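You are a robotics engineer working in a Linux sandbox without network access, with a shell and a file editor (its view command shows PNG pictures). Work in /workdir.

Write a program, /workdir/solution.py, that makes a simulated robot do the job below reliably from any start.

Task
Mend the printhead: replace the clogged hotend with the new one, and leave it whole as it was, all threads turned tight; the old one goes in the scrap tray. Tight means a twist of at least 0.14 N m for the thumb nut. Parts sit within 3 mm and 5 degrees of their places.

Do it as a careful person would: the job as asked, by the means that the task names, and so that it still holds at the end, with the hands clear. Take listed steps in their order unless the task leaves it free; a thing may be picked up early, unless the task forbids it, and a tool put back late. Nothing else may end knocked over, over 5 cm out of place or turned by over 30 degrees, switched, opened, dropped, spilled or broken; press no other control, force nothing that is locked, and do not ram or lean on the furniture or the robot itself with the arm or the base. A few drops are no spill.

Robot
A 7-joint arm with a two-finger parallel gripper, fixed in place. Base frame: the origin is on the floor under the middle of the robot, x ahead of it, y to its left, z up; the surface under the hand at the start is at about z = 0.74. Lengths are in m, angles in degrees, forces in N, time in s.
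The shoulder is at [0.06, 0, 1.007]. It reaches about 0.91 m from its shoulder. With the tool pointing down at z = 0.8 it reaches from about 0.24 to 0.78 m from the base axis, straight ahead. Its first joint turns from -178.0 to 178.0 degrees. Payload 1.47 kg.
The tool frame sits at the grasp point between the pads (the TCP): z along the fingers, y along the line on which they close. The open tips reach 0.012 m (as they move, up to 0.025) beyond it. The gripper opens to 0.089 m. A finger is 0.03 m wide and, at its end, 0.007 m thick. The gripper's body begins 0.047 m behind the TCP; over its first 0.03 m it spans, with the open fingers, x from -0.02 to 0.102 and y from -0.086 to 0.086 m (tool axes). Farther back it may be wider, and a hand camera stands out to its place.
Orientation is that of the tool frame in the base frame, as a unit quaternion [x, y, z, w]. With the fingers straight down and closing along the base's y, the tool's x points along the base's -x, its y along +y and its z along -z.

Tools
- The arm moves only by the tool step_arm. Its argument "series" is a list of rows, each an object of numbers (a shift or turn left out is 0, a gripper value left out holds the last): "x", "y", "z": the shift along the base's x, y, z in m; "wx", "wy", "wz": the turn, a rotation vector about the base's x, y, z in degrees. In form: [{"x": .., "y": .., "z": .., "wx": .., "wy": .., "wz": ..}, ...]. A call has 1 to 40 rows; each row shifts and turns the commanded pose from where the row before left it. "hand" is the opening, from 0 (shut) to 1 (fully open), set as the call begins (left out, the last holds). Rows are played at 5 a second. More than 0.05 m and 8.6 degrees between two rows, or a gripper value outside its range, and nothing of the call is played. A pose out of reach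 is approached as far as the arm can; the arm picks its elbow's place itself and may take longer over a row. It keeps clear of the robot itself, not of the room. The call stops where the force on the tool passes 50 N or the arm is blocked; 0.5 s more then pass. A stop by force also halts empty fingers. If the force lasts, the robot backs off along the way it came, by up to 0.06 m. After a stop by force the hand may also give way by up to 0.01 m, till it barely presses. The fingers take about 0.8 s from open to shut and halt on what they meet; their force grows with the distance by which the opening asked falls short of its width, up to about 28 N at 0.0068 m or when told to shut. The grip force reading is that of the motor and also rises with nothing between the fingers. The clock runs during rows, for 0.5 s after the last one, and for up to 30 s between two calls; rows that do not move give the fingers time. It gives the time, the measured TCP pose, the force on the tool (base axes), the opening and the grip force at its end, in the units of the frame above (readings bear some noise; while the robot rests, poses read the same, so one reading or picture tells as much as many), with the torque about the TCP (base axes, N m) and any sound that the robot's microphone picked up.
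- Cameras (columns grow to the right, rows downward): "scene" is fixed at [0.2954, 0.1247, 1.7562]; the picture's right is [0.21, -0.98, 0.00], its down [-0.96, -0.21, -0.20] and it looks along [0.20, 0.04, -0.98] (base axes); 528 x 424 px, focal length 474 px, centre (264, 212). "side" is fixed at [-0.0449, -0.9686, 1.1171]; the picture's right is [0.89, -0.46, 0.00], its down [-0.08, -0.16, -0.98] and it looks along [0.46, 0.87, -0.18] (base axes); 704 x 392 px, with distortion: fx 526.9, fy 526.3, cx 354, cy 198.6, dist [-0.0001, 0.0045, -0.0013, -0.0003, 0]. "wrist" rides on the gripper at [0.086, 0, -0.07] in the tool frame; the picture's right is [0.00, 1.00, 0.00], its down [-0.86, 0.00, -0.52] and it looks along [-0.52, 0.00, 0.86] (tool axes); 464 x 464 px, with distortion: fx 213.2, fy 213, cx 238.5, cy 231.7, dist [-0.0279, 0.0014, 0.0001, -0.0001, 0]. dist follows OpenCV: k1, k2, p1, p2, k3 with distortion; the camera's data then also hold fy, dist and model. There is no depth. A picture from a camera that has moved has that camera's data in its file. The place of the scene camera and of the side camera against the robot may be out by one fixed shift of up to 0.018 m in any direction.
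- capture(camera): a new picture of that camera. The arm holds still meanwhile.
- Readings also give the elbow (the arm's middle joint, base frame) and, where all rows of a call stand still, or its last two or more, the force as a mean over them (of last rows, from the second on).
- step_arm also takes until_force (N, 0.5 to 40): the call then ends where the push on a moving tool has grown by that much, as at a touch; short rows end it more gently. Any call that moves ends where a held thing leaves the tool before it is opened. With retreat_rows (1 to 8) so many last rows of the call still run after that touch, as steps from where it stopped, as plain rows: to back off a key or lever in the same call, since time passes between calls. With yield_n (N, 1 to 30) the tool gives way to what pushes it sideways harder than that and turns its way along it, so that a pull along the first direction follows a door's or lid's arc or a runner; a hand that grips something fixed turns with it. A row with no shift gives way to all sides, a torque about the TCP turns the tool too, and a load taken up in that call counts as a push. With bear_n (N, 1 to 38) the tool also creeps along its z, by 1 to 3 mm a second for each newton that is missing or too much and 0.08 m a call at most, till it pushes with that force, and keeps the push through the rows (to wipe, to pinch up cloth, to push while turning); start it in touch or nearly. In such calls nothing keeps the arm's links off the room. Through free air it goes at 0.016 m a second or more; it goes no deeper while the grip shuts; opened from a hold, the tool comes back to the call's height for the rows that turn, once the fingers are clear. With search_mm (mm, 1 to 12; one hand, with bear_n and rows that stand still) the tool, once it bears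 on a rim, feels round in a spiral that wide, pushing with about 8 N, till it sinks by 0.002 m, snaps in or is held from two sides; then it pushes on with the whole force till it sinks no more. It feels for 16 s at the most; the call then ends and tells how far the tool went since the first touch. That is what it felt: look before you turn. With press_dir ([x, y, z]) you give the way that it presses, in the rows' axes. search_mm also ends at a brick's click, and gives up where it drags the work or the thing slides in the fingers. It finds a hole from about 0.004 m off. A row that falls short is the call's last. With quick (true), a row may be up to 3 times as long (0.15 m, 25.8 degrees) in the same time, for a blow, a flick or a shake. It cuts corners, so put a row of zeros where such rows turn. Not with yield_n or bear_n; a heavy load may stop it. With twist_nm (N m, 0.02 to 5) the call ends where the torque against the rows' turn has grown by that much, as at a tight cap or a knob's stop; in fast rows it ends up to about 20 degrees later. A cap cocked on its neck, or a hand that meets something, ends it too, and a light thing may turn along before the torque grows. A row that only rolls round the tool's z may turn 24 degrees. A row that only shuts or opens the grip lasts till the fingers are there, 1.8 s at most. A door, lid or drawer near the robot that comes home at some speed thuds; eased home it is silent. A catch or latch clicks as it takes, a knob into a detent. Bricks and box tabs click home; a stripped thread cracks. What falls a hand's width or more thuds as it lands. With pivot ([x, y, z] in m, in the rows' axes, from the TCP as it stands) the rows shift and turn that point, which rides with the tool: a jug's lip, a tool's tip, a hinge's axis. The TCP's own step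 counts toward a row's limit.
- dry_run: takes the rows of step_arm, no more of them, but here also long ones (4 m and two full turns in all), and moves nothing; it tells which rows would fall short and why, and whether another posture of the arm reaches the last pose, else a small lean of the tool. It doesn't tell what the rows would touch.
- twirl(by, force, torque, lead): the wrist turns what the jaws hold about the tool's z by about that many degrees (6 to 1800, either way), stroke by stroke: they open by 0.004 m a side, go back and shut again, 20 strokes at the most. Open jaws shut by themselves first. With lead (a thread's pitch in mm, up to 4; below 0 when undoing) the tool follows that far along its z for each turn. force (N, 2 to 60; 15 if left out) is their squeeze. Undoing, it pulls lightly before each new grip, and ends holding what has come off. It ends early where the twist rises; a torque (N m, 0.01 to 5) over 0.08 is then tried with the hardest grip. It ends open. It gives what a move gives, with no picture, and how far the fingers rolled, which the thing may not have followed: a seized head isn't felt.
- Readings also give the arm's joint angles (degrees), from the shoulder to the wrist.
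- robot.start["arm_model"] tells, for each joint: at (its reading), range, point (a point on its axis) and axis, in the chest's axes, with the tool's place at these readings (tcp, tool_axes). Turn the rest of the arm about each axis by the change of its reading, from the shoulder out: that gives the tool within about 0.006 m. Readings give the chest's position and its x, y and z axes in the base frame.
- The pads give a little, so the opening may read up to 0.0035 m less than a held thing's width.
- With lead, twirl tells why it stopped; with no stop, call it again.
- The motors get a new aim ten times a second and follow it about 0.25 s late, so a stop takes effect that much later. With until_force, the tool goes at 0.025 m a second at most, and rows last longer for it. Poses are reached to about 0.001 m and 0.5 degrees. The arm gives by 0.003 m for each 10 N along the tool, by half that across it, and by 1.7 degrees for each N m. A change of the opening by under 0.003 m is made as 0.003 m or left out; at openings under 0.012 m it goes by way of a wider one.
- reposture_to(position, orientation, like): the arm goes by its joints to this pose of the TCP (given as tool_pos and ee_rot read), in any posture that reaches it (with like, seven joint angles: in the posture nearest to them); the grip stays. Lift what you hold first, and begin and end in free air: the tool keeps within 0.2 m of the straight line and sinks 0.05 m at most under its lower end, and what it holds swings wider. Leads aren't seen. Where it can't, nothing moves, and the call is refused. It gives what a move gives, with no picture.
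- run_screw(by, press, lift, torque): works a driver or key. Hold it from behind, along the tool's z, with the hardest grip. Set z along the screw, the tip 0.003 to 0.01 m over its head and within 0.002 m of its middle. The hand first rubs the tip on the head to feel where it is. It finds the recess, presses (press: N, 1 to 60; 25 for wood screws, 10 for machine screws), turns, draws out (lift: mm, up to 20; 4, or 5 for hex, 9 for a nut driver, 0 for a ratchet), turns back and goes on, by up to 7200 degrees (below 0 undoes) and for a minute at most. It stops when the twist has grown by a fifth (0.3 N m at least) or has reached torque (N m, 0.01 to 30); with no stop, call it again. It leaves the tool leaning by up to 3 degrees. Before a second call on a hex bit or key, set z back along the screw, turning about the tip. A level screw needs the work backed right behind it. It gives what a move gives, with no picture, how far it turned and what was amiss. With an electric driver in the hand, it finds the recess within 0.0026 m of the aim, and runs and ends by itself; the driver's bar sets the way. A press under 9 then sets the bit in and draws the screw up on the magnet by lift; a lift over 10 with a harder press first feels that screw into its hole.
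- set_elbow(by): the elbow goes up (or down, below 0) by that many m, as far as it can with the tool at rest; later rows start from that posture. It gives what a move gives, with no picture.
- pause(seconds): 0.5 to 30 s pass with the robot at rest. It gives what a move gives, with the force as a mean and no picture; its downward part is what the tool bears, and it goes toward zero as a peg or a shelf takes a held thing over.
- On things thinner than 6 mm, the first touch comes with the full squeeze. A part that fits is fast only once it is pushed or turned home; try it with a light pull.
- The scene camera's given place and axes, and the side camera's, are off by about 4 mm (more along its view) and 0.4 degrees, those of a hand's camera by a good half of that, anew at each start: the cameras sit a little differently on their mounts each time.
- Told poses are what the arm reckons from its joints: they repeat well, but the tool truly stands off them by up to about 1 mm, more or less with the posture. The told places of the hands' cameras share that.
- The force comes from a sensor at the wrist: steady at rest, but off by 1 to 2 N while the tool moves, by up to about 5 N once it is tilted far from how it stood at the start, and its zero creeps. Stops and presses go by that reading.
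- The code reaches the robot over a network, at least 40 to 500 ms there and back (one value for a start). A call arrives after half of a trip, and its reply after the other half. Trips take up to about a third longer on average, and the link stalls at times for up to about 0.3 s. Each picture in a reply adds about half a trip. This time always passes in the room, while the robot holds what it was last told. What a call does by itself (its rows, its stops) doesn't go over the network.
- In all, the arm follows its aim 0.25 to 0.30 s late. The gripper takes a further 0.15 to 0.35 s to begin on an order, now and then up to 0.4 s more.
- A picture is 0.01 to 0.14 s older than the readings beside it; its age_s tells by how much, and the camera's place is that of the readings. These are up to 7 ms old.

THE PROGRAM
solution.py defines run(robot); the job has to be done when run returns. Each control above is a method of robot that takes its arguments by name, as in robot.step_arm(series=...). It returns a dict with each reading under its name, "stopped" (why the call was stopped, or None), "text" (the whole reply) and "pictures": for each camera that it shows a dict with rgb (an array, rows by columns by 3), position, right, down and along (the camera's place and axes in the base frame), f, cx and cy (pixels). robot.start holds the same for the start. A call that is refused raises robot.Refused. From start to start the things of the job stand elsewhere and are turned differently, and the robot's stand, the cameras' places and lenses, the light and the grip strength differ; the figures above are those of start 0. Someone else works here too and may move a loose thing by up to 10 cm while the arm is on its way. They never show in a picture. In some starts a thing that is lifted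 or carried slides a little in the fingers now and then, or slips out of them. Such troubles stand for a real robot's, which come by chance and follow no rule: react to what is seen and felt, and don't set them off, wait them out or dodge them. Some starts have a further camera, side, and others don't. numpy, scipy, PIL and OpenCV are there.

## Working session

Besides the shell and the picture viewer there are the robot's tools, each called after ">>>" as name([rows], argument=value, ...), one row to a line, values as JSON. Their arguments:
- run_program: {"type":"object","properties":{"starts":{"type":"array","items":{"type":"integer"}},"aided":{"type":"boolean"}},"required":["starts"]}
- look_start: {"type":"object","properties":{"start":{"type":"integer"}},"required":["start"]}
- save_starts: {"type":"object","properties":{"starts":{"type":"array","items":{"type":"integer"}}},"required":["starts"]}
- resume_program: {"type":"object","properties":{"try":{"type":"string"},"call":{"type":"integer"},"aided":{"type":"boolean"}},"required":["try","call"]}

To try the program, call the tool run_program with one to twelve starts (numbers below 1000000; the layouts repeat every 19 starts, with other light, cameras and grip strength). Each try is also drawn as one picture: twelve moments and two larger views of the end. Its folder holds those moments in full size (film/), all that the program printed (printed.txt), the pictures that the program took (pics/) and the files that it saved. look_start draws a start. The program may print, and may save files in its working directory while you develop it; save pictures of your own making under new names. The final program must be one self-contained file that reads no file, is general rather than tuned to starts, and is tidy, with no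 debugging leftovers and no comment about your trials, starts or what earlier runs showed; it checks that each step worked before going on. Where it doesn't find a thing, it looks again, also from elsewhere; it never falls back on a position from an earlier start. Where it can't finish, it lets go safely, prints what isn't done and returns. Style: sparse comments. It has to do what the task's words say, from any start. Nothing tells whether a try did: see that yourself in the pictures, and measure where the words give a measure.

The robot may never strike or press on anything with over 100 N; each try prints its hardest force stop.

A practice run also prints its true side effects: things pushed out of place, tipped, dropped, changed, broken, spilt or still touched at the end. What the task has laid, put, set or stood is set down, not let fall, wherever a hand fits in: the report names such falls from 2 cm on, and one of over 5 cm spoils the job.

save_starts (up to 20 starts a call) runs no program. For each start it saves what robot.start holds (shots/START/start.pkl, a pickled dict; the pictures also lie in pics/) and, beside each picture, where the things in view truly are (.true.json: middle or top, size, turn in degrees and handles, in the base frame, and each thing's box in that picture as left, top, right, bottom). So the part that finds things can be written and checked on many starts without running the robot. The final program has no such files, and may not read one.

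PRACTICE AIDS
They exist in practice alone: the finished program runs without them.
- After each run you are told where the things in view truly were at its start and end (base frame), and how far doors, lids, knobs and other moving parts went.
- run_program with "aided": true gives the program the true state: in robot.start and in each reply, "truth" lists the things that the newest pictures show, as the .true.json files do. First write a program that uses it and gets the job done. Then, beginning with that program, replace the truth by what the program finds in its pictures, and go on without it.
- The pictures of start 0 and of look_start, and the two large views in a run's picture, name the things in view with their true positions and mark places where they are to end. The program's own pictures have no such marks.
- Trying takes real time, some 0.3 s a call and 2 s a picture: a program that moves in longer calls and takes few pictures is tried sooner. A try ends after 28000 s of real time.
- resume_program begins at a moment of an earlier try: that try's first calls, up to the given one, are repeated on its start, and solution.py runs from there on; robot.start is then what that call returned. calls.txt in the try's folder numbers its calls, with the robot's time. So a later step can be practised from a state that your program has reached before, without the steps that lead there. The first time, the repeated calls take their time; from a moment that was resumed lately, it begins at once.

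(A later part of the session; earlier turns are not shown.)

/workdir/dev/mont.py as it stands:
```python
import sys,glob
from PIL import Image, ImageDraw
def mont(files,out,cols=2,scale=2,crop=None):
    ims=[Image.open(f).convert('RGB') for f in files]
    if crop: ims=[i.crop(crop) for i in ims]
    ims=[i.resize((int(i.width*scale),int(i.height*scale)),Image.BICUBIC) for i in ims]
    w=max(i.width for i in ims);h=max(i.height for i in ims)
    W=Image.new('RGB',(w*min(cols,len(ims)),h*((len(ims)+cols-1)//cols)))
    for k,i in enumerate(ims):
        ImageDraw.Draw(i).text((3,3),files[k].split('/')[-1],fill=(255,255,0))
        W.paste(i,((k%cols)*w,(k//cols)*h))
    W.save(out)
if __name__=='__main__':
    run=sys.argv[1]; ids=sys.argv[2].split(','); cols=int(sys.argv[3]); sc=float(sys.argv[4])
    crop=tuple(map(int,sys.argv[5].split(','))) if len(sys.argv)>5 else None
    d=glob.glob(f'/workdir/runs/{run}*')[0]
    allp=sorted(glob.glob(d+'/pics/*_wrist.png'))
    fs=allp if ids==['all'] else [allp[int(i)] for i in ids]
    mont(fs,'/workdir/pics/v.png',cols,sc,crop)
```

```bash
cd /workdir; grep -v '   T' runs/004_start0/printed.txt | head -19 | cut -c1-330 | sed 's/ee_rot: [^;]*;//'; python3 dev/mont.py 004 4,5,6,7,8,9,10,11,12 3 1.6 90,60,390,340
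```

```text
 | t: 4.3; tool_pos: [0.5002, 0.126, 0.9798];  force: [-0.3, 0.0, -0.2]; wrist_torque: [0.0, -0.04, 0.01]; grip_width: 0.0888; grip_force: 0.1;  J [24.0, -2.8, -7.9, 118.0, -0.4, 64.7, 16.1] stopped None | 
go | t: 6.0; tool_pos: [0.5907, 0.1256, 0.8602];  force: [0.1, 0.4, 0.0]; wrist_torque: [-0.06, -0.01, -0.01]; grip_width: 0.0708; grip_force: 0.2;  J [20.7, 21.4, -8.2, 107.5, 3.8, 51.7, 11.0] stopped None | 
go | t: 7.4; tool_pos: [0.5901, 0.1259, 0.8029];  force: [-0.1, -0.1, 0.4]; wrist_torque: [0.02, -0.01, 0.0]; grip_width: 0.0708; grip_force: 0.0;  J [20.2, 26.8, -7.4, 109.9, 4.8, 43.9, 10.3] stopped None | 
hand | t: 13.0; tool_pos: [0.5904, 0.1232, 0.8044];  force: [-0.6, -3.5, 2.0]; mean force: [-0.56, -3.23, 1.78]; wrist_torque: [-0.2, -0.06, 0.18]; grip_width: 0.0512; grip_force: 27.7;  J [20.2, 26.6, -7.6, 109.9, 4.6, 44.1, 10.3] stopped None | heard: pop
lift | t: 14.7; tool_pos: [0.5904, 0.1232, 0.8045];  force: [0.3, -3.4, -0.1]; mean force: [0.43, -3.42, -0.07]; wrist_torque: [-0.15, -0.07, 0.17]; grip_width: 0.0512; grip_force: 28.4;  J [20.2, 26.6, -7.6, 109.9, 4.6, 44.1, 10.3] stopped None | 
lift | t: 15.9; tool_pos: [0.5904, 0.1232, 0.8045];  force: [1.4, -3.1, -1.8]; mean force: [1.45, -3.2, -1.96]; wrist_torque: [-0.14, -0.08, 0.17]; grip_width: 0.0508; grip_force: 27.5;  J [20.2, 26.6, -7.6, 109.9, 4.6, 44.1, 10.3] stopped None | 
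lift | t: 17.1; tool_pos: [0.5904, 0.1232, 0.8046];  force: [3.4, -2.9, -5.7]; mean force: [3.33, -2.77, -5.54]; wrist_torque: [-0.09, -0.11, 0.15]; grip_width: 0.0508; grip_force: 28.0;  J [20.2, 26.6, -7.6, 110.0, 4.6, 44.1, 10.4] stopped None | 
lift | t: 18.4; tool_pos: [0.5903, 0.1232, 0.8047];  force: [4.1, -2.6, -7.2]; mean force: [4.39, -2.61, -7.42]; wrist_torque: [-0.07, -0.16, 0.14]; grip_width: 0.0508; grip_force: 28.1;  J [20.1, 26.5, -7.6, 110.0, 4.7, 44.1, 10.3] stopped None | 
lift | t: 19.6; tool_pos: [0.5903, 0.1233, 0.8052];  force: [6.1, -2.3, -10.7]; mean force: [6.11, -2.28, -10.84]; wrist_torque: [0.03, -0.18, 0.14]; grip_width: 0.0508; grip_force: 28.0;  J [20.0, 26.5, -7.5, 110.0, 4.8, 44.1, 10.2] stopped None | 
lift | t: 21.4; tool_pos: [0.5901, 0.1258, 0.8121];  force: [-0.2, -0.1, -0.5]; mean force: [-0.17, 0.03, -0.2]; wrist_torque: [0.0, -0.03, 0.0]; grip_width: 0.0461; grip_force: 27.4;  J [20.3, 25.9, -7.5, 109.5, 4.6, 45.2, 10.6] stopped None | 
lift | t: 22.6; tool_pos: [0.5902, 0.126, 0.8131];  force: [-0.2, 0.0, -0.3]; mean force: [-0.23, -0.1, -0.47]; wrist_torque: [-0.01, -0.03, 0.0]; grip_width: 0.0461; grip_force: 27.8;  J [20.3, 25.8, -7.5, 109.5, 4.6, 45.3, 10.7] stopped None | 
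lift | t: 23.8; tool_pos: [0.5903, 0.1258, 0.8151];  force: [-0.3, 0.0, -0.4]; mean force: [-0.31, 0.01, -0.56]; wrist_torque: [0.0, -0.05, -0.01]; grip_width: 0.0461; grip_force: 27.8;  J [20.3, 25.6, -7.5, 109.4, 4.5, 45.6, 10.7] stopped None | 
go | t: 24.9; tool_pos: [0.5898, 0.1256, 0.875];  force: [-0.6, 0.3, -1.2]; wrist_torque: [-0.05, -0.07, -0.01]; grip_width: 0.0461; grip_force: 28.1;  J [20.5, 20.1, -7.9, 106.7, 3.3, 53.9, 11.5] stopped None | 
go | t: 26.9; tool_pos: [0.4394, 0.0496, 0.87];  force: [0.0, 0.3, -0.7]; wrist_torque: [-0.04, 0.0, 0.0]; grip_width: 0.0461; grip_force: 28.1;  J [17.8, -8.2, -10.3, 143.1, -2.1, 45.3, 9.5] stopped None | 
go | t: 28.1; tool_pos: [0.4398, 0.0496, 0.7801];  force: [0.0, -0.1, -0.3]; wrist_torque: [0.01, 0.0, 0.01]; grip_width: 0.0461; grip_force: 27.8;  J [17.7, 5.5, -9.9, 146.8, 1.9, 28.2, 6.5] stopped None | 
go | t: 29.6; tool_pos: [0.4405, 0.0498, 0.7756];  force: [0.0, 0.2, 0.3]; wrist_torque: [-0.03, 0.05, 0.0]; grip_width: 0.0461; grip_force: 28.2;  J [17.6, 6.3, -9.8, 146.7, 2.2, 27.4, 6.2] stopped stopped in row 5: the force on the tool changed by as much as was asked; the commanded pose no
hand | t: 31.0; tool_pos: [0.4405, 0.0498, 0.7755];  force: [-0.2, 0.2, 0.1]; mean force: [-0.2, 0.06, -0.1]; wrist_torque: [-0.03, -0.02, 0.0]; grip_width: 0.07; grip_force: 0.0;  J [17.6, 6.4, -9.8, 146.7, 2.2, 27.4, 6.2] stopped None | 
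go | t: 32.5; tool_pos: [0.4392, 0.0497, 0.8704];  force: [-0.4, 0.1, 0.0]; wrist_torque: [-0.01, -0.05, 0.0]; grip_width: 0.0888; grip_force: 0.1;  J [17.2, -8.5, -9.7, 143.3, -2.1, 45.0, 9.5] stopped None | 
go | t: 34.3; tool_pos: [0.5595, 0.1265, 0.839];  force: [-0.3, -0.1, -0.1]; wrist_torque: [0.02, -0.04, 0.0]; grip_width: 0.0888; grip_force: 0.1;  J [19.9, 18.1, -6.0, 116.2, 2.5, 46.0, 12.8] stopped None | 
```

View /workdir/pics/v.png

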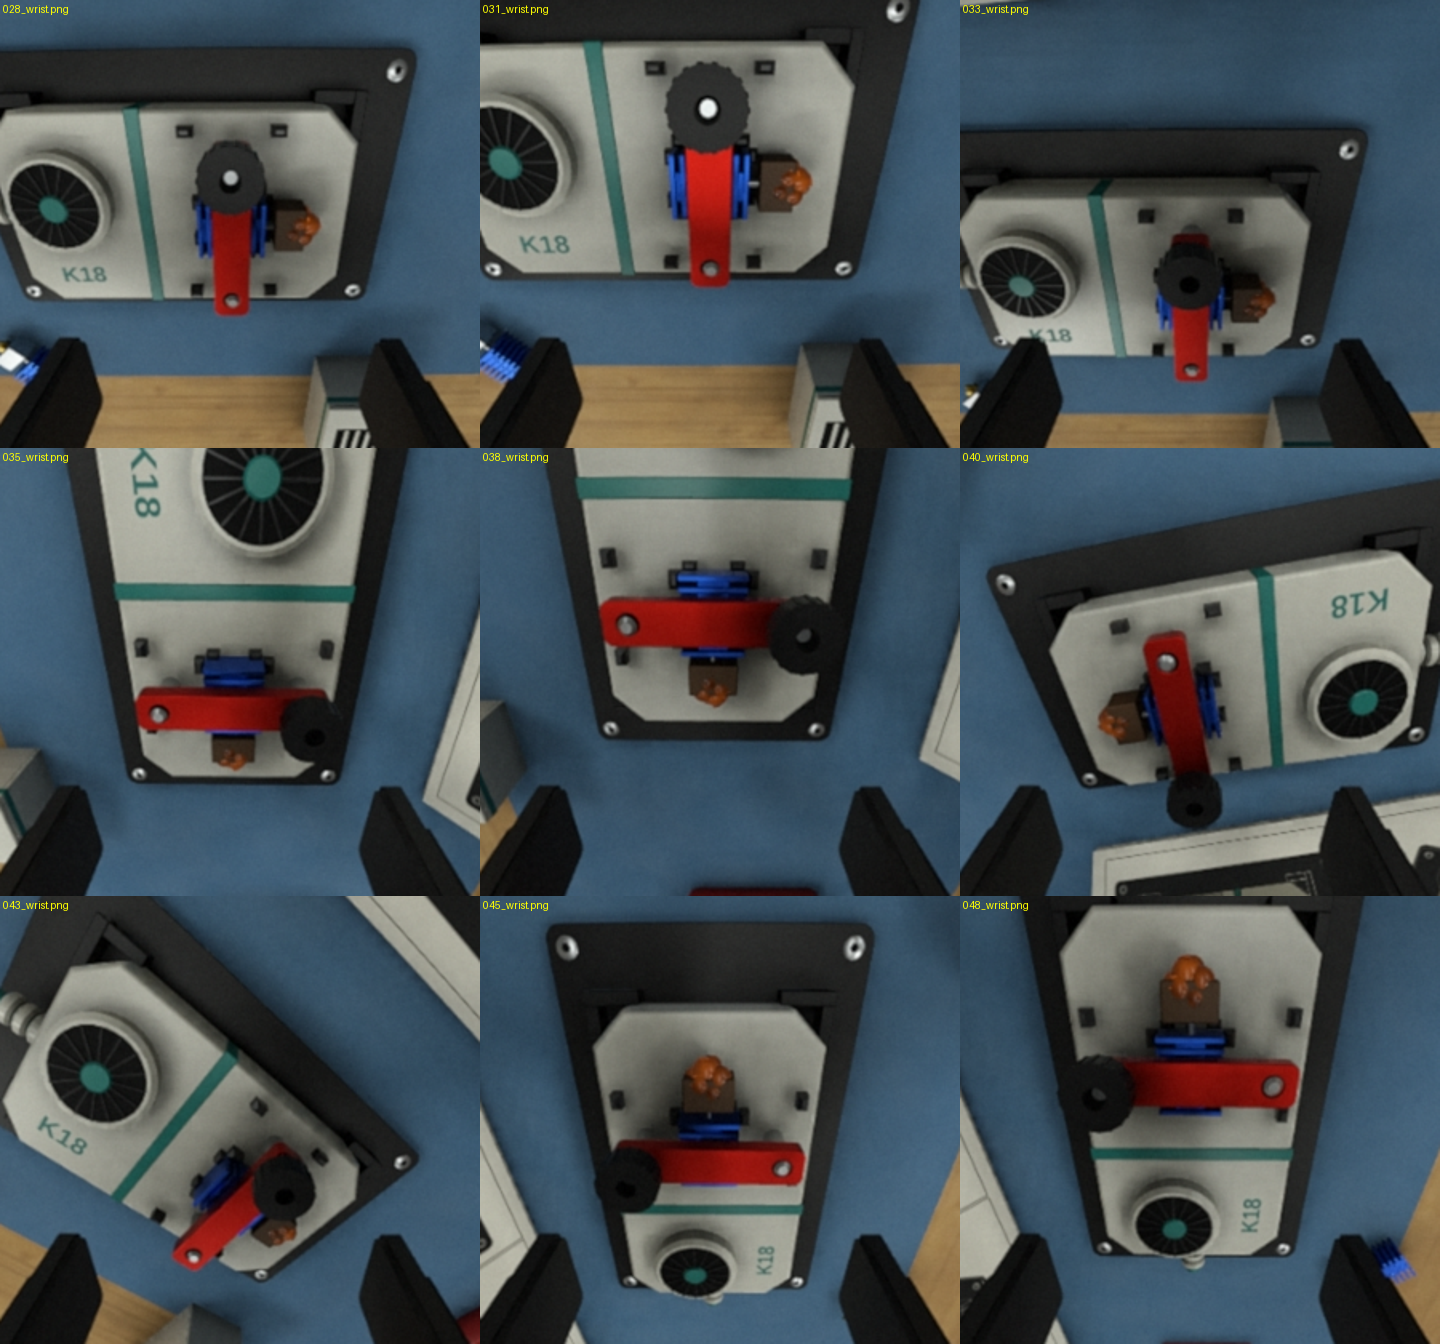

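```bash
cd /workdir; cat > dev/lib.py <<'EOF'
import numpy as np, cv2
from scipy.spatial.transform import Rotation as Rot
DOWN=Rot.from_quat([0,1,0,0])
def Rz(a): return Rot.from_euler('z',a,degrees=True)
def Ry(a): return Rot.from_euler('y',a,degrees=True)
def Rx(a): return Rot.from_euler('x',a,degrees=True)
KNOWN=('t:','tool_pos','ee_rot','force:','wrist_torque','grip_','joint','elbow','chest','mean force')
class A:
    def __init__(s,robot):
        s.r=robot; s.last=robot.start
        s.p=np.array(robot.start['tool_pos'],float); s.R=Rot.from_quat(robot.start['ee_rot'])
    def rep(s,o,tag=''):
        s.last=o
        ex=[l for l in o['text'].split('\n') if not l.startswith(KNOWN)]
        e=(Rot.from_quat(o['ee_rot'])*DOWN.inv()).as_euler('zyx',degrees=True).round(1).tolist()
        if tag: print(tag,o['t'],o['tool_pos'],e,'F',o.get('mean force',o['force']),'M',o['wrist_torque'],'w',o['grip_width'],o['grip_force'],'j7',o['joint angles'][6],ex or '',o['stopped'] if o['stopped'] and not any(o['stopped'] in x for x in ex) else '')
        return o
    def sync(s):
        s.p=np.array(s.last['tool_pos'],float); s.R=Rot.from_quat(s.last['ee_rot'])
    def go(s,p=None,R=None,step=0.03,astep=8,hold=0,tag='',**k):
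        p=s.p if p is None else np.array(p,float); R=s.R if R is None else R
        d=p-s.p; w=np.degrees((R*s.R.inv()).as_rotvec())
        n=int(max(1,np.ceil(np.linalg.norm(d)/step),np.ceil(np.linalg.norm(w)/astep)))
        rows=[dict(x=d[0]/n,y=d[1]/n,z=d[2]/n,wx=w[0]/n,wy=w[1]/n,wz=w[2]/n) for _ in range(n)]+[dict(x=0)]*hold
        while rows:
            o=s.r.step_arm(series=rows[:40],**k); s.rep(o,tag or ('stop' if o['stopped'] else '')); rows=rows[40:]
            if o['stopped']: s.sync(); return o
        s.p=p; s.R=R
        return o
    def cap(s,c='wrist'):
        return s.r.capture(camera=c)
def truth(o,names=None):
    for t in o.get('truth',[]): 
        if 'centre' in t and t['name'] not in('leaflet','scrap tray','small pad') and (names is None or any(n in t['name'] for n in names)): print('   T',t['name'],t['centre'],t['yaw'],t['tilt'],t.get('foot_top_z'),{k:v for k,v in t.items() if k not in('name','centre','size','yaw','tilt','foot_top_z','box')} or '')
def hand(a,w,n=1,tag='hand'):
    return a.rep(a.r.step_arm(series=[dict(x=0)]*n,hand=w/0.089),tag)
EOF
cat > solution.py <<'EOF'
import sys; sys.path.insert(0,'/workdir/dev')
from lib import *
def run(robot):
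    a=A(robot)
    R=Rz(180)*DOWN
    a.go([0.48,0.16,0.85],R)
    for w in (0.089,0.07,0.046,0.03,0.02,0.0):
        a.go([0.46,0.16,0.772],R,hand=w/0.089,hold=4)
        a.go([0.46,0.16,0.745],step=0.001,until_force=3,hold=0,tag='touch')
        a.rep(robot.pause(seconds=0.5),'  p')
        a.go(a.p+[0,0,0.006],R); a.cap()
    a.go([0.48,0.16,0.85],R,hand=0.4)
    a.go([0.616,0.126,0.85],R)
    a.go([0.616,0.126,0.8215],R,step=0.01,tag='at')
    truth(a.cap(),['nut'])
    hand(a,0); truth(a.cap(),['nut'])
    for i in range(4):
        o=a.rep(robot.twirl(by=-720,force=30,lead=-1.0),'twirl'); print(o['text']); print(list(o.keys())); truth(a.cap(),['nut'])
        if o['grip_width']<0.022: break
EOF
```

```text
(no output)
```

>>> resume_program(try="004_start0", call=38, aided=true)

```text
start 0: the program ran to its end; ended at 296 s after 45 calls; force stops 0; side effects: ph nut is still touched; picture: runs/005_start0/film.png
truly, at the start (base frame, m): new hotend middle [0.481, 0.26, 0.748], turned 40.0 degrees; head cover middle [0.59, 0.126, 0.792], turned -90.0 degrees; clogged hotend middle [0.59, 0.115, 0.778], turned -90.0 degrees; scrap tray top [0.62, -0.15, 0.744], turned 90.0 degrees; scrap tray middle [0.62, -0.15, 0.751], turned -90.0 degrees; leaflet middle [0.789, 0.255, 0.873], turned -87.0 degrees; small pad middle [0.58, 0.39, 0.742], turned -90.0 degrees
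truly, at the end (base frame, m): new hotend middle [0.481, 0.26, 0.748], turned 40.0 degrees; clamp bar middle [0.59, 0.126, 0.79], turned -90.0 degrees; thumb nut middle [0.616, 0.125, 0.812], turned 105.0 degrees; head cover middle [0.44, 0.05, 0.761], turned -90.0 degrees; clogged hotend middle [0.59, 0.115, 0.778], turned -90.0 degrees; scrap tray top [0.62, -0.15, 0.744], turned 90.0 degrees; leaflet middle [0.789, 0.255, 0.873], turned -87.0 degrees; small pad middle [0.58, 0.39, 0.742], turned -90.0 degrees; scrap tray middle [0.62, -0.15, 0.751], turned -90.0 degrees
[-0.002, 1.0, -0.001, 0.004]
force: [-0.3, 0.0, 0.0]
mean force: [-0.31, -0.03, -0.27]
wrist_torque: [0.0, -0.03, -0.01]
grip_width: 0.0308
grip_force: 0.2
joint angles: [-15.9, 32.8, 33.2, 102.6, -22.7, 50.9, -152.6]
elbow: [0.2562, -0.0258, 1.2302]
chest position: [-0.0002, -0.0, 1.007]
chest axes: [[1.0, 0.0, 0.0], [0.0, 1.0, 0.0], [0.0, 0.0, 1.0]]
fingers rolled: -720.0
strokes: 5
['stopped', 'text', 't', 'tool_pos', 'ee_rot', 'force', 'mean force', 'wrist_torque', 'grip_width', 'grip_force', 'joint angles', 'elbow', 'chest position', 'chest axes', 'fingers rolled', 'strokes', 'truth', 'pictures']
   T thumb nut [0.616, 0.126, 0.805] -92.0 0 [0.798, 0.812] 
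twirl 277.8 [0.6161, 0.126, 0.8271] [-0.2, -0.6, 0.2] F [-0.24, 0.01, -0.3] M [0.02, -0.03, -0.01] w 0.0308 0.0 j7 -152.2 ['fingers rolled: -720.0', 'strokes: 5'] 
t: 277.8
tool_pos: [0.6161, 0.126, 0.8271]
ee_rot: [0.002, 1.0, 0.002, 0.005]
force: [-0.3, -0.1, -0.2]
mean force: [-0.24, 0.01, -0.3]
wrist_torque: [0.02, -0.03, -0.01]
grip_width: 0.0308
grip_force: 0.0
joint angles: [-16.9, 32.8, 34.3, 102.7, -22.9, 51.0, -152.2]
elbow: [0.255, -0.0283, 1.2299]
chest position: [-0.0002, -0.0, 1.007]
chest axes: [[1.0, 0.0, 0.0], [0.0, 1.0, 0.0], [0.0, 0.0, 1.0]]
fingers rolled: -720.0
strokes: 5
['stopped', 'text', 't', 'tool_pos', 'ee_rot', 'force', 'mean force', 'wrist_torque', 'grip_width', 'grip_force', 'joint angles', 'elbow', 'chest position', 'chest axes', 'fingers rolled', 'strokes', 'truth', 'pictures']
   T thumb nut [0.616, 0.126, 0.807] -95.0 0 [0.8, 0.814] 
twirl 295.9 [0.6147, 0.1248, 0.8324] [19.9, -0.5, 0.3] F [-0.2, 0.0, -0.4] M [0.01, -0.02, -0.01] w 0.02 28.4 j7 -170.8 ['fingers rolled: -200.0', 'strokes: 2', 'stopped: it has come off its thread and is still held'] 
t: 295.9
tool_pos: [0.6147, 0.1248, 0.8324]
ee_rot: [-0.173, 0.985, 0.002, 0.005]
force: [-0.2, 0.0, -0.4]
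wrist_torque: [0.01, -0.02, -0.01]
grip_width: 0.02
grip_force: 28.4
joint angles: [-20.4, 33.3, 38.4, 102.8, -25.4, 52.2, -170.8]
elbow: [0.2539, -0.0369, 1.2289]
chest position: [-0.0002, -0.0, 1.007]
chest axes: [[1.0, 0.0, 0.0], [0.0, 1.0, 0.0], [0.0, 0.0, 1.0]]
fingers rolled: -200.0
strokes: 2
stopped: it has come off its thread and is still held
['stopped', 'text', 't', 'tool_pos', 'ee_rot', 'force', 'wrist_torque', 'grip_width', 'grip_force', 'joint angles', 'elbow', 'chest position', 'chest axes', 'fingers rolled', 'strokes', 'truth', 'pictures']
   T thumb nut [0.616, 0.125, 0.812] 105.0 1 [0.804, 0.819]
```

```bash
cd /workdir; grep -E '^(touch|  p|at|hand|twirl|   T)' runs/005_start0/printed.txt | cut -c1-200; tail -5 runs/005_start0/calls.txt;  python3 dev/mont.py 005 -12,-10,-7,-6,-5,-1 3 1.6 90,150,390,400
```

```text
touch 63.3 [0.4597, 0.1607, 0.7523] [179.9, -0.1, -0.2] F [-0.1, -0.5, 0.2] M [0.05, 0.0, 0.0] w 0.0888 0.1 j7 18.9 ["stopped in row 22: the force on the tool changed by as much as was asked; the comm
  p 64.4 [0.4597, 0.1607, 0.7523] [179.9, -0.1, -0.2] F [-0.29, -0.27, 0.19] M [0.04, -0.02, 0.01] w 0.0888 0.1 j7 18.9  
touch 70.7 [0.4599, 0.1596, 0.7589] [179.9, -0.0, 0.3] F [-0.2, 0.1, 0.2] M [-0.01, -0.05, 0.0] w 0.07 0.2 j7 18.1 ["stopped in row 15: the force on the tool changed by as much as was asked; the comma
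  p 71.9 [0.4599, 0.1596, 0.7589] [179.9, -0.0, 0.3] F [-0.23, -0.02, 0.0] M [-0.04, -0.05, 0.0] w 0.07 0.1 j7 18.1  
touch 77.2 [0.4601, 0.1599, 0.7635] [-179.8, -0.1, -0.2] F [-0.3, -0.1, 0.0] M [0.01, -0.05, 0.01] w 0.0461 0.0 j7 19.0 ["stopped in row 10: the force on the tool changed by as much as was asked; the 
  p 78.3 [0.4601, 0.1599, 0.7635] [-179.8, -0.1, -0.2] F [-0.27, -0.02, 0.05] M [-0.01, -0.05, 0.01] w 0.0461 0.2 j7 19.0  
touch 83.5 [0.46, 0.1603, 0.7649] [-180.0, 0.0, -0.0] F [-0.3, 0.1, 0.6] M [-0.03, -0.03, 0.01] w 0.03 0.1 j7 18.9 ["stopped in row 10: the force on the tool changed by as much as was asked; the comma
  p 84.7 [0.4599, 0.1602, 0.765] [-180.0, -0.1, 0.1] F [-0.26, 0.1, 0.15] M [0.0, -0.01, -0.01] w 0.03 0.0 j7 18.9  
touch 89.7 [0.46, 0.1602, 0.7653] [-180.0, 0.0, -0.0] F [-0.3, -0.1, 0.7] M [0.02, -0.04, 0.0] w 0.02 0.2 j7 18.9 ["stopped in row 9: the force on the tool changed by as much as was asked; the command
  p 90.8 [0.4599, 0.1601, 0.7653] [-180.0, -0.1, 0.1] F [-0.21, 0.08, 0.11] M [0.0, -0.04, 0.0] w 0.02 0.1 j7 18.9  
touch 96.6 [0.46, 0.1603, 0.7644] [-180.0, 0.0, -0.0] F [0.0, 0.3, 0.1] M [-0.03, -0.01, 0.0] w 0.0 22.3 j7 18.9 ["stopped in row 10: the force on the tool changed by as much as was asked; the command
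  p 97.7 [0.4599, 0.1603, 0.7644] [-180.0, 0.0, -0.0] F [-0.23, 0.15, 0.06] M [-0.04, -0.01, 0.0] w 0.0 22.8 j7 18.9  
at 102.7 [0.6165, 0.1252, 0.8213] [-180.0, 0.2, -0.0] F [-0.2, -0.1, -0.1] M [0.01, -0.02, 0.0] w 0.036 0.0 j7 8.7  
   T thumb nut [0.616, 0.126, 0.801] -90.0 0 [0.794, 0.808] 
hand 104.2 [0.6165, 0.1261, 0.8215] [-179.9, 0.2, 0.1] F [-0.22, 0.78, -0.1] M [0.01, -0.01, 0.02] w 0.02 28.1 j7 8.7  
   T thumb nut [0.616, 0.126, 0.801] -91.0 0 [0.794, 0.808] 
twirl 156.2 [0.6161, 0.1262, 0.8238] [0.1, -0.1, -0.5] F [-0.24, 0.07, -0.2] M [0.01, -0.04, -0.01] w 0.0308 0.1 j7 -153.5 ['fingers rolled: -720.0', 'strokes: 5'] 
   T thumb nut [0.616, 0.126, 0.803] -91.0 0 [0.796, 0.81] 
twirl 216.8 [0.6164, 0.1262, 0.8253] [0.2, -0.5, -0.1] F [-0.31, -0.03, -0.27] M [0.0, -0.03, -0.01] w 0.0308 0.2 j7 -152.6 ['fingers rolled: -720.0', 'strokes: 5'] 
   T thumb nut [0.616, 0.126, 0.805] -92.0 0 [0.798, 0.812] 
twirl 277.8 [0.6161, 0.126, 0.8271] [-0.2, -0.6, 0.2] F [-0.24, 0.01, -0.3] M [0.02, -0.03, -0.01] w 0.0308 0.0 j7 -152.2 ['fingers rolled: -720.0', 'strokes: 5'] 
   T thumb nut [0.616, 0.126, 0.807] -95.0 0 [0.8, 0.814] 
twirl 295.9 [0.6147, 0.1248, 0.8324] [19.9, -0.5, 0.3] F [-0.2, 0.0, -0.4] M [0.01, -0.02, -0.01] w 0.02 28.4 j7 -170.8 ['fingers rolled: -200.0', 'strokes: 2', 'stopped: it has come off its thread an
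   T thumb nut [0.616, 0.125, 0.812] 105.0 1 [0.804, 0.819] 
79 216.9 s capture
80 277.8 s twirl
81 277.9 s capture
82 295.9 s twirl
83 296.0 s capture
```

View /workdir/pics/v.png

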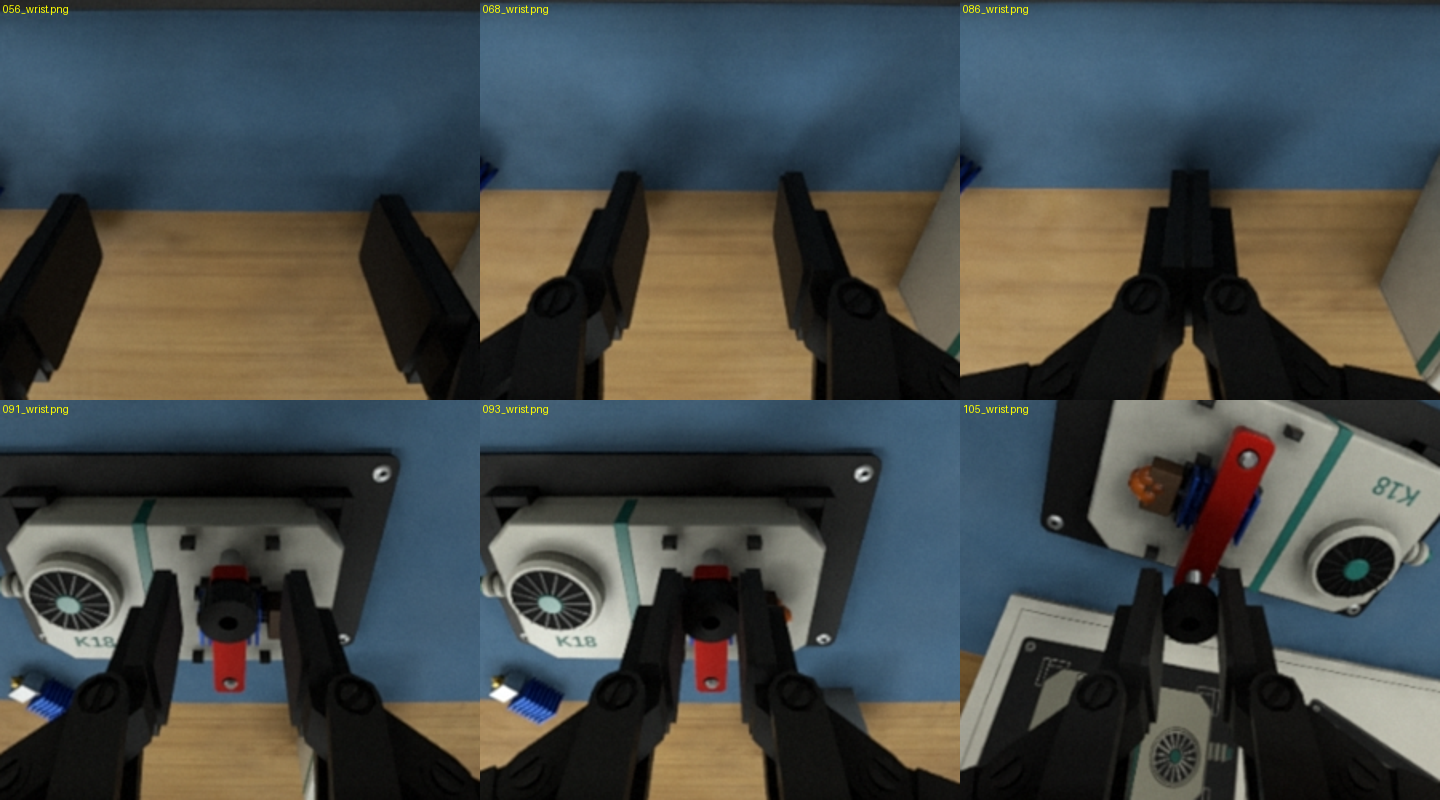

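```bash
cd /workdir; cat > solution.py <<'EOF'
import sys; sys.path.insert(0,'/workdir/dev')
from lib import *
def run(robot):
    a=A(robot)
    R=Rz(180)*DOWN
    a.go(a.p+[0,0,0.03]); a.go(R=Rz(-90)*DOWN); a.go(R=R); truth(a.cap(),['nut'])
    a.go([0.44,0.16,0.86]); a.go([0.44,0.16,0.775]); a.go([0.44,0.16,0.76],step=0.001,until_force=3,tag='touch'); truth(a.cap(),['nut'])
    hand(a,0.035); a.go([0.44,0.16,0.80]); truth(a.cap(),['nut'])
    a.go([0.44,0.16,0.85]); a.go([0.56,0.126,0.84]); a.cap()
    a.go([0.59,0.126,0.8128],tag='at',step=0.01); a.cap()
    hand(a,0); a.cap()
    for i in range(6): a.go(a.p+[0,0,0.003],hold=2,tag='lift')
    truth(a.cap(),['bar'])
    a.go(a.p+[0,0,0.03]); a.go([0.44,0.22,0.86]); a.go([0.44,0.22,0.775]); a.go([0.44,0.22,0.76],step=0.001,until_force=3,tag='touch'); truth(a.cap(),['bar'])
    hand(a,0.035); a.go([0.44,0.22,0.80]); truth(a.cap(),['bar'])
    a.go([0.41,0.22,0.78],hand=1); a.cap()
    a.go([0.44,0.22,0.85]); a.go([0.55,0.126,0.83]); a.cap()
    a.go([0.59,0.126,0.82]); a.cap()
    a.go([0.59,0.11,0.82],Rz(-90)*DOWN); a.cap()
    a.go([0.59,0.08,0.82],Rz(-90)*DOWN); a.cap()
    a.go([0.59,0.126,0.82],R)
    a.go([0.59,0.14,0.82],Rz(90)*DOWN); a.cap()
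    a.go([0.59,0.17,0.82],Rz(90)*DOWN); a.cap()
EOF
```

```text
(no output)
```

>>> resume_program(try="005_start0", call=82, aided=true)

```text
start 0: the program ran to its end; ended at 354 s after 49 calls; force stops 0; side effects: none; picture: runs/006_start0/film.png
truly, at the start (base frame, m): new hotend middle [0.481, 0.26, 0.748], turned 40.0 degrees; head cover middle [0.59, 0.126, 0.792], turned -90.0 degrees; clogged hotend middle [0.59, 0.115, 0.778], turned -90.0 degrees; scrap tray top [0.62, -0.15, 0.744], turned 90.0 degrees; scrap tray middle [0.62, -0.15, 0.751], turned -90.0 degrees; leaflet middle [0.789, 0.255, 0.873], turned -87.0 degrees; small pad middle [0.58, 0.39, 0.742], turned -90.0 degrees
truly, at the end (base frame, m): new hotend middle [0.481, 0.26, 0.748], turned 40.0 degrees; clamp bar middle [0.44, 0.221, 0.744], turned -90.0 degrees; thumb nut middle [0.439, 0.161, 0.747], turned -95.0 degrees; head cover middle [0.44, 0.05, 0.761], turned -90.0 degrees; clogged hotend middle [0.59, 0.115, 0.778], turned -90.0 degrees; scrap tray top [0.62, -0.15, 0.744], turned 90.0 degrees; leaflet middle [0.789, 0.255, 0.873], turned -87.0 degrees; small pad middle [0.58, 0.39, 0.742], turned -90.0 degrees; scrap tray middle [0.62, -0.15, 0.751], turned -90.0 degrees
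   T thumb nut [0.614, 0.125, 0.842] -95.0 1 [0.835, 0.85] 
touch 309.7 [0.4397, 0.1603, 0.7677] [-179.7, 0.1, 0.1] F [0.0, 0.0, 0.3] M [0.0, 0.0, -0.02] w 0.02 28.1 j7 25.4 ["stopped in row 11: the force on the tool changed by as much as was asked; the commanded pose now lies on the row's line, as far along as the tool got"] 
   T thumb nut [0.439, 0.161, 0.747] -95.0 1 [0.74, 0.754] 
hand 311.1 [0.4397, 0.1603, 0.7677] [-179.7, 0.1, 0.1] F [-0.23, -0.14, -0.07] M [0.02, -0.07, -0.02] w 0.0349 0.1 j7 25.4  
   T thumb nut [0.439, 0.161, 0.747] -95.0 0 [0.74, 0.754] 
at 316.8 [0.5904, 0.1261, 0.8128] [-179.8, 0.1, 0.1] F [-0.4, 0.0, -0.1] M [0.0, -0.06, -0.02] w 0.0349 0.0 j7 15.3  
hand 318.4 [0.5901, 0.1262, 0.8126] [-179.7, 0.1, 0.1] F [-0.3, -0.09, -0.16] M [0.0, -0.02, -0.01] w 0.014 27.3 j7 15.4  
lift 319.8 [0.5901, 0.1261, 0.8155] [-179.7, 0.1, 0.1] F [-0.31, -0.04, -0.48] M [-0.02, -0.02, -0.02] w 0.014 27.7 j7 15.3  
lift 321.0 [0.5903, 0.126, 0.819] [-179.7, 0.1, 0.1] F [-0.4, -0.12, -0.36] M [0.04, 0.0, -0.03] w 0.014 27.9 j7 15.3  
lift 322.3 [0.5904, 0.1261, 0.8216] [-179.7, 0.1, 0.1] F [-0.33, -0.09, -0.45] M [0.05, -0.07, -0.01] w 0.014 28.2 j7 15.2  
lift 323.5 [0.5902, 0.126, 0.8249] [-179.7, 0.1, 0.1] F [-0.19, 0.05, -0.4] M [-0.01, -0.01, -0.02] w 0.014 28.0 j7 15.2  
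lift 324.8 [0.5909, 0.1262, 0.8279] [-179.7, 0.1, 0.1] F [-0.25, 0.02, -0.52] M [0.01, -0.04, -0.02] w 0.014 27.8 j7 15.2  
lift 326.1 [0.5909, 0.1264, 0.8306] [-179.7, 0.1, 0.1] F [-0.33, -0.18, -0.53] M [0.04, -0.05, -0.02] w 0.014 28.5 j7 15.2  
   T clamp bar [0.591, 0.126, 0.808] -90.0 0 [0.804, 0.812] 
touch 333.6 [0.4404, 0.2206, 0.7667] [-179.7, 0.1, 0.1] F [0.0, 0.0, 0.3] M [0.0, 0.01, -0.01] w 0.014 27.7 j7 34.2 ["stopped in row 13: the force on the tool changed by as much as was asked; the commanded pose now lies on the row's line, as far along as the tool got"] 
   T clamp bar [0.44, 0.221, 0.744] -90.0 0 [0.74, 0.748] 
hand 335.2 [0.4404, 0.2206, 0.7667] [-179.7, 0.1, 0.1] F [-0.15, -0.1, -0.06] M [0.0, -0.01, -0.02] w 0.0349 0.0 j7 34.2  
   T clamp bar [0.44, 0.221, 0.744] -90.0 0 [0.74, 0.748]
```

```bash
cd /workdir; python3 dev/mont.py 006 -14,-12,-10,-9,-7,-6,-5,-4,-3,-2,-1,-15 4 1.6 110,120,370,370; tail -3 runs/006_start0/calls.txt
```

```text
129 352.7 s capture
130 353.7 s step_arm
131 353.9 s capture
```

View /workdir/pics/v.png

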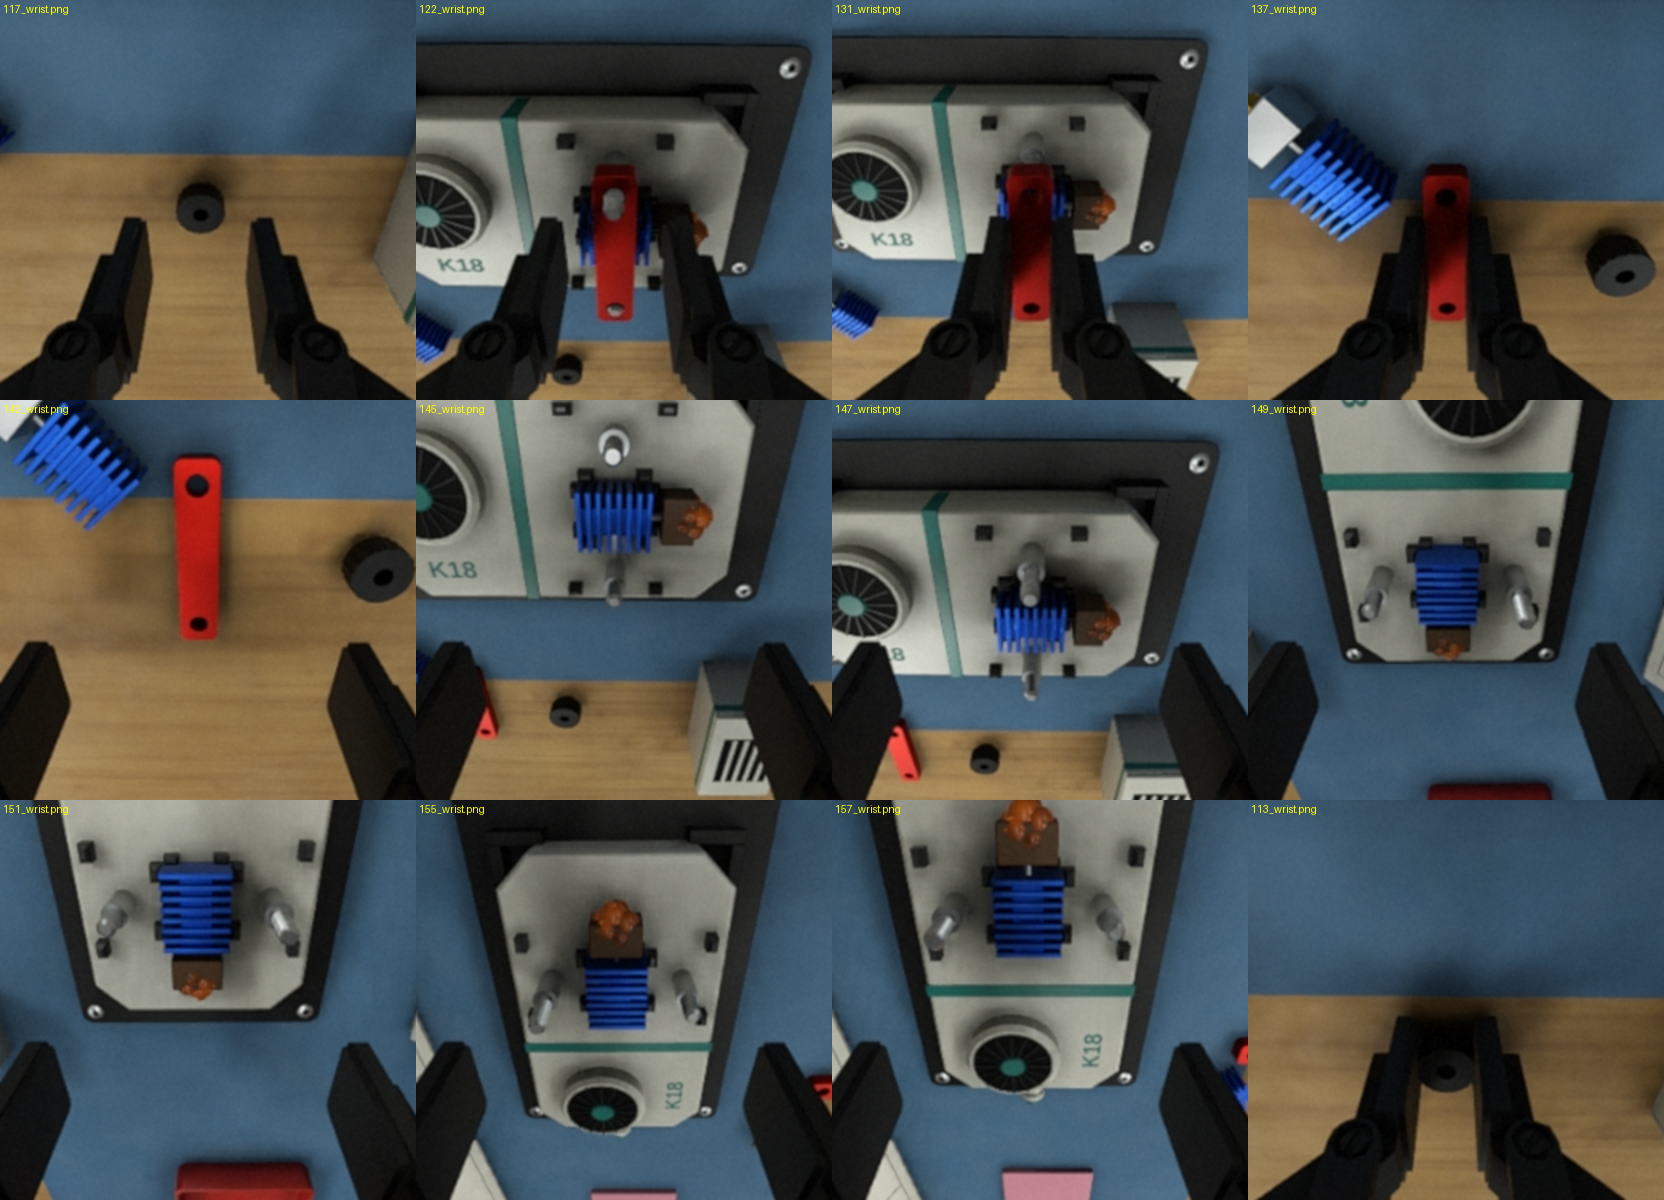

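```bash
cd /workdir; cat > solution.py <<'EOF'
import sys; sys.path.insert(0,'/workdir/dev')
from lib import *
def run(robot):
    a=A(robot)
    R=Rz(90)*DOWN
    for w,y in ((0.034,0.126),(0.03,0.126),(0.027,0.126)):
        a.go([0.59,y,0.835],R,hand=w/0.089,hold=3,tag='at')
        a.go([0.59,y,0.795],step=0.002,until_force=3,tag='touch'); a.cap()
    a.go([0.59,0.126,0.802],R,tag='at'); a.cap()
    hand(a,0); a.cap()
    for i in range(4): a.go(a.p+[0,0,0.003],hold=2,tag='lift')
    truth(a.cap(),['clog'])
    a.go(a.p+[0,0,0.04]); a.go([0.62,-0.15,0.85]); a.go([0.62,-0.15,0.79]); a.go([0.62,-0.15,0.76],step=0.001,until_force=3,tag='touch'); truth(a.cap(),['clog'])
    hand(a,0.035); a.go([0.62,-0.15,0.85],hand=1); truth(a.cap(),['clog'])
    a.go([0.59,0.14,0.85]); a.go([0.59,0.14,0.82]);  a.cap()
    a.go([0.59,0.17,0.82],Rz(90)*DOWN); a.cap()
    a.go([0.59,0.19,0.80],Rz(90)*DOWN); a.cap()
    a.go([0.59,0.17,0.82],Rz(90)*DOWN)
    a.go([0.55,0.126,0.82],Rz(180)*DOWN); a.cap()
    a.go([0.59,0.126,0.82]); a.cap()
    a.go([0.59,0.11,0.82],Rz(-90)*DOWN); a.cap()
    a.go([0.59,0.08,0.81],Rz(-90)*DOWN); a.cap()
    a.go([0.62,0.126,0.82],Rz(-10)*DOWN); a.cap()
EOF
```

```text
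(no output)
```

>>> resume_program(try="006_start0", call=130, aided=true)

```text
start 0: the program ran to its end; ended at 408 s after 44 calls; force stops 1, the hardest at 50 N; side effects: none; picture: runs/007_start0/film.png
truly, at the start (base frame, m): new hotend middle [0.481, 0.26, 0.748], turned 40.0 degrees; head cover middle [0.59, 0.126, 0.792], turned -90.0 degrees; clogged hotend middle [0.59, 0.115, 0.778], turned -90.0 degrees; scrap tray top [0.62, -0.15, 0.744], turned 90.0 degrees; scrap tray middle [0.62, -0.15, 0.751], turned -90.0 degrees; leaflet middle [0.789, 0.255, 0.873], turned -87.0 degrees; small pad middle [0.58, 0.39, 0.742], turned -90.0 degrees
truly, at the end (base frame, m): new hotend middle [0.481, 0.26, 0.748], turned 40.0 degrees; clamp bar middle [0.44, 0.221, 0.744], turned -90.0 degrees; thumb nut middle [0.439, 0.161, 0.747], turned -95.0 degrees; head cover middle [0.44, 0.05, 0.761], turned -90.0 degrees; clogged hotend middle [0.59, 0.115, 0.778], turned -90.0 degrees; scrap tray top [0.618, -0.15, 0.744], turned 90.0 degrees; leaflet middle [0.789, 0.255, 0.873], turned -87.0 degrees; small pad middle [0.58, 0.39, 0.742], turned -90.0 degrees; scrap tray middle [0.618, -0.15, 0.751], turned -90.0 degrees
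352] [89.8, 0.0, -0.0] F [-0.3, -0.07, -0.13] M [-0.02, -0.05, -0.02] w 0.0295 0.0 j7 99.7  
touch 361.8 [0.5904, 0.1263, 0.819] [89.8, 0.0, -0.0] F [-0.9, 0.0, 0.8] M [0.01, -0.07, -0.01] w 0.0295 0.0 j7 99.4 ["stopped in row 11: the force on the tool changed by as much as was asked; the commanded pose now lies on the row's line, as far along as the tool got"] 
at 363.4 [0.5898, 0.1259, 0.8351] [90.3, 0.0, -0.0] F [-0.34, -0.02, -0.23] M [0.02, -0.06, -0.02] w 0.0265 0.0 j7 99.2  
touch 366.1 [0.59, 0.1258, 0.8192] [90.3, 0.0, -0.0] F [-0.5, 0.0, 0.3] M [-0.02, -0.02, -0.01] w 0.0265 0.1 j7 98.9 ["stopped in row 10: the force on the tool changed by as much as was asked; the commanded pose now lies on the row's line, as far along as the tool got"] 
at 367.1 [0.5982, 0.1261, 0.8175] [89.7, -1.9, 0.3] F [2.6, -2.0, 18.0] M [-0.04, -0.42, 0.0] w 0.0288 3.3 j7 99.3  
hand 368.7 [0.5935, 0.1258, 0.8104] [90.0, -1.1, -0.0] F [4.02, -1.65, 17.48] M [0.0, -0.08, -0.01] w 0.0 0.1 j7 99.2 ['stops so far: 1, the hardest at 50 N', 'stopped in row 1: the force on the tool passed its limit at 50 N (the readings are from after the stop); the commanded pose is now the measured one'] 
lift 370.1 [0.593, 0.1256, 0.8121] [90.0, -1.1, -0.0] F [-0.26, 0.05, -0.2] M [0.0, -0.03, -0.02] w 0.006 0.1 j7 99.2 ['stops so far: 1, the hardest at 50 N'] 
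lift 371.4 [0.5928, 0.1255, 0.8152] [90.0, -1.1, -0.0] F [-0.24, -0.08, -0.17] M [-0.01, -0.03, -0.02] w 0.006 0.0 j7 99.3 ['stops so far: 1, the hardest at 50 N'] 
lift 372.6 [0.5931, 0.1256, 0.8181] [90.0, -1.1, -0.0] F [-0.22, -0.05, -0.19] M [0.05, -0.01, -0.02] w 0.006 0.0 j7 99.3 ['stops so far: 1, the hardest at 50 N'] 
lift 373.8 [0.5928, 0.1254, 0.8216] [90.0, -1.1, -0.0] F [-0.25, -0.1, -0.2] M [0.0, -0.05, -0.02] w 0.006 0.1 j7 99.4 ['stops so far: 1, the hardest at 50 N'] 
   T clogged hotend [0.59, 0.115, 0.778] -90.0 0 [0.77, 0.786] 
touch 386.0 [0.6235, -0.15, 0.769] [90.0, -1.1, -0.0] F [-0.3, 0.1, 0.4] M [0.0, -0.01, -0.01] w 0.006 0.8 j7 66.0 ['stops so far: 1, the hardest at 50 N', "stopped in row 31: the force on the tool changed by as much as was asked; the commanded pose now lies on the row's line, as far along as the tool got"] 
   T clogged hotend [0.59, 0.115, 0.778] -90.0 0 [0.77, 0.786] 
hand 387.4 [0.6234, -0.15, 0.769] [90.0, -1.1, -0.0] F [-0.11, -0.13, 0.14] M [0.0, -0.02, -0.01] w 0.0349 0.1 j7 66.0 ['stops so far: 1, the hardest at 50 N'] 
   T clogged hotend [0.59, 0.115, 0.778] -90.0 0 [0.77, 0.786]
```

```bash
cd /workdir; python3 dev/mont.py 007 -16,-14,-12,-11,-8,-7,-6,-5,-4,-3,-2,-1 4 1.6 110,120,370,370; tail -3 runs/007_start0/calls.txt
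```

```text
172 405.2 s capture
173 408.1 s step_arm
174 408.1 s capture
```

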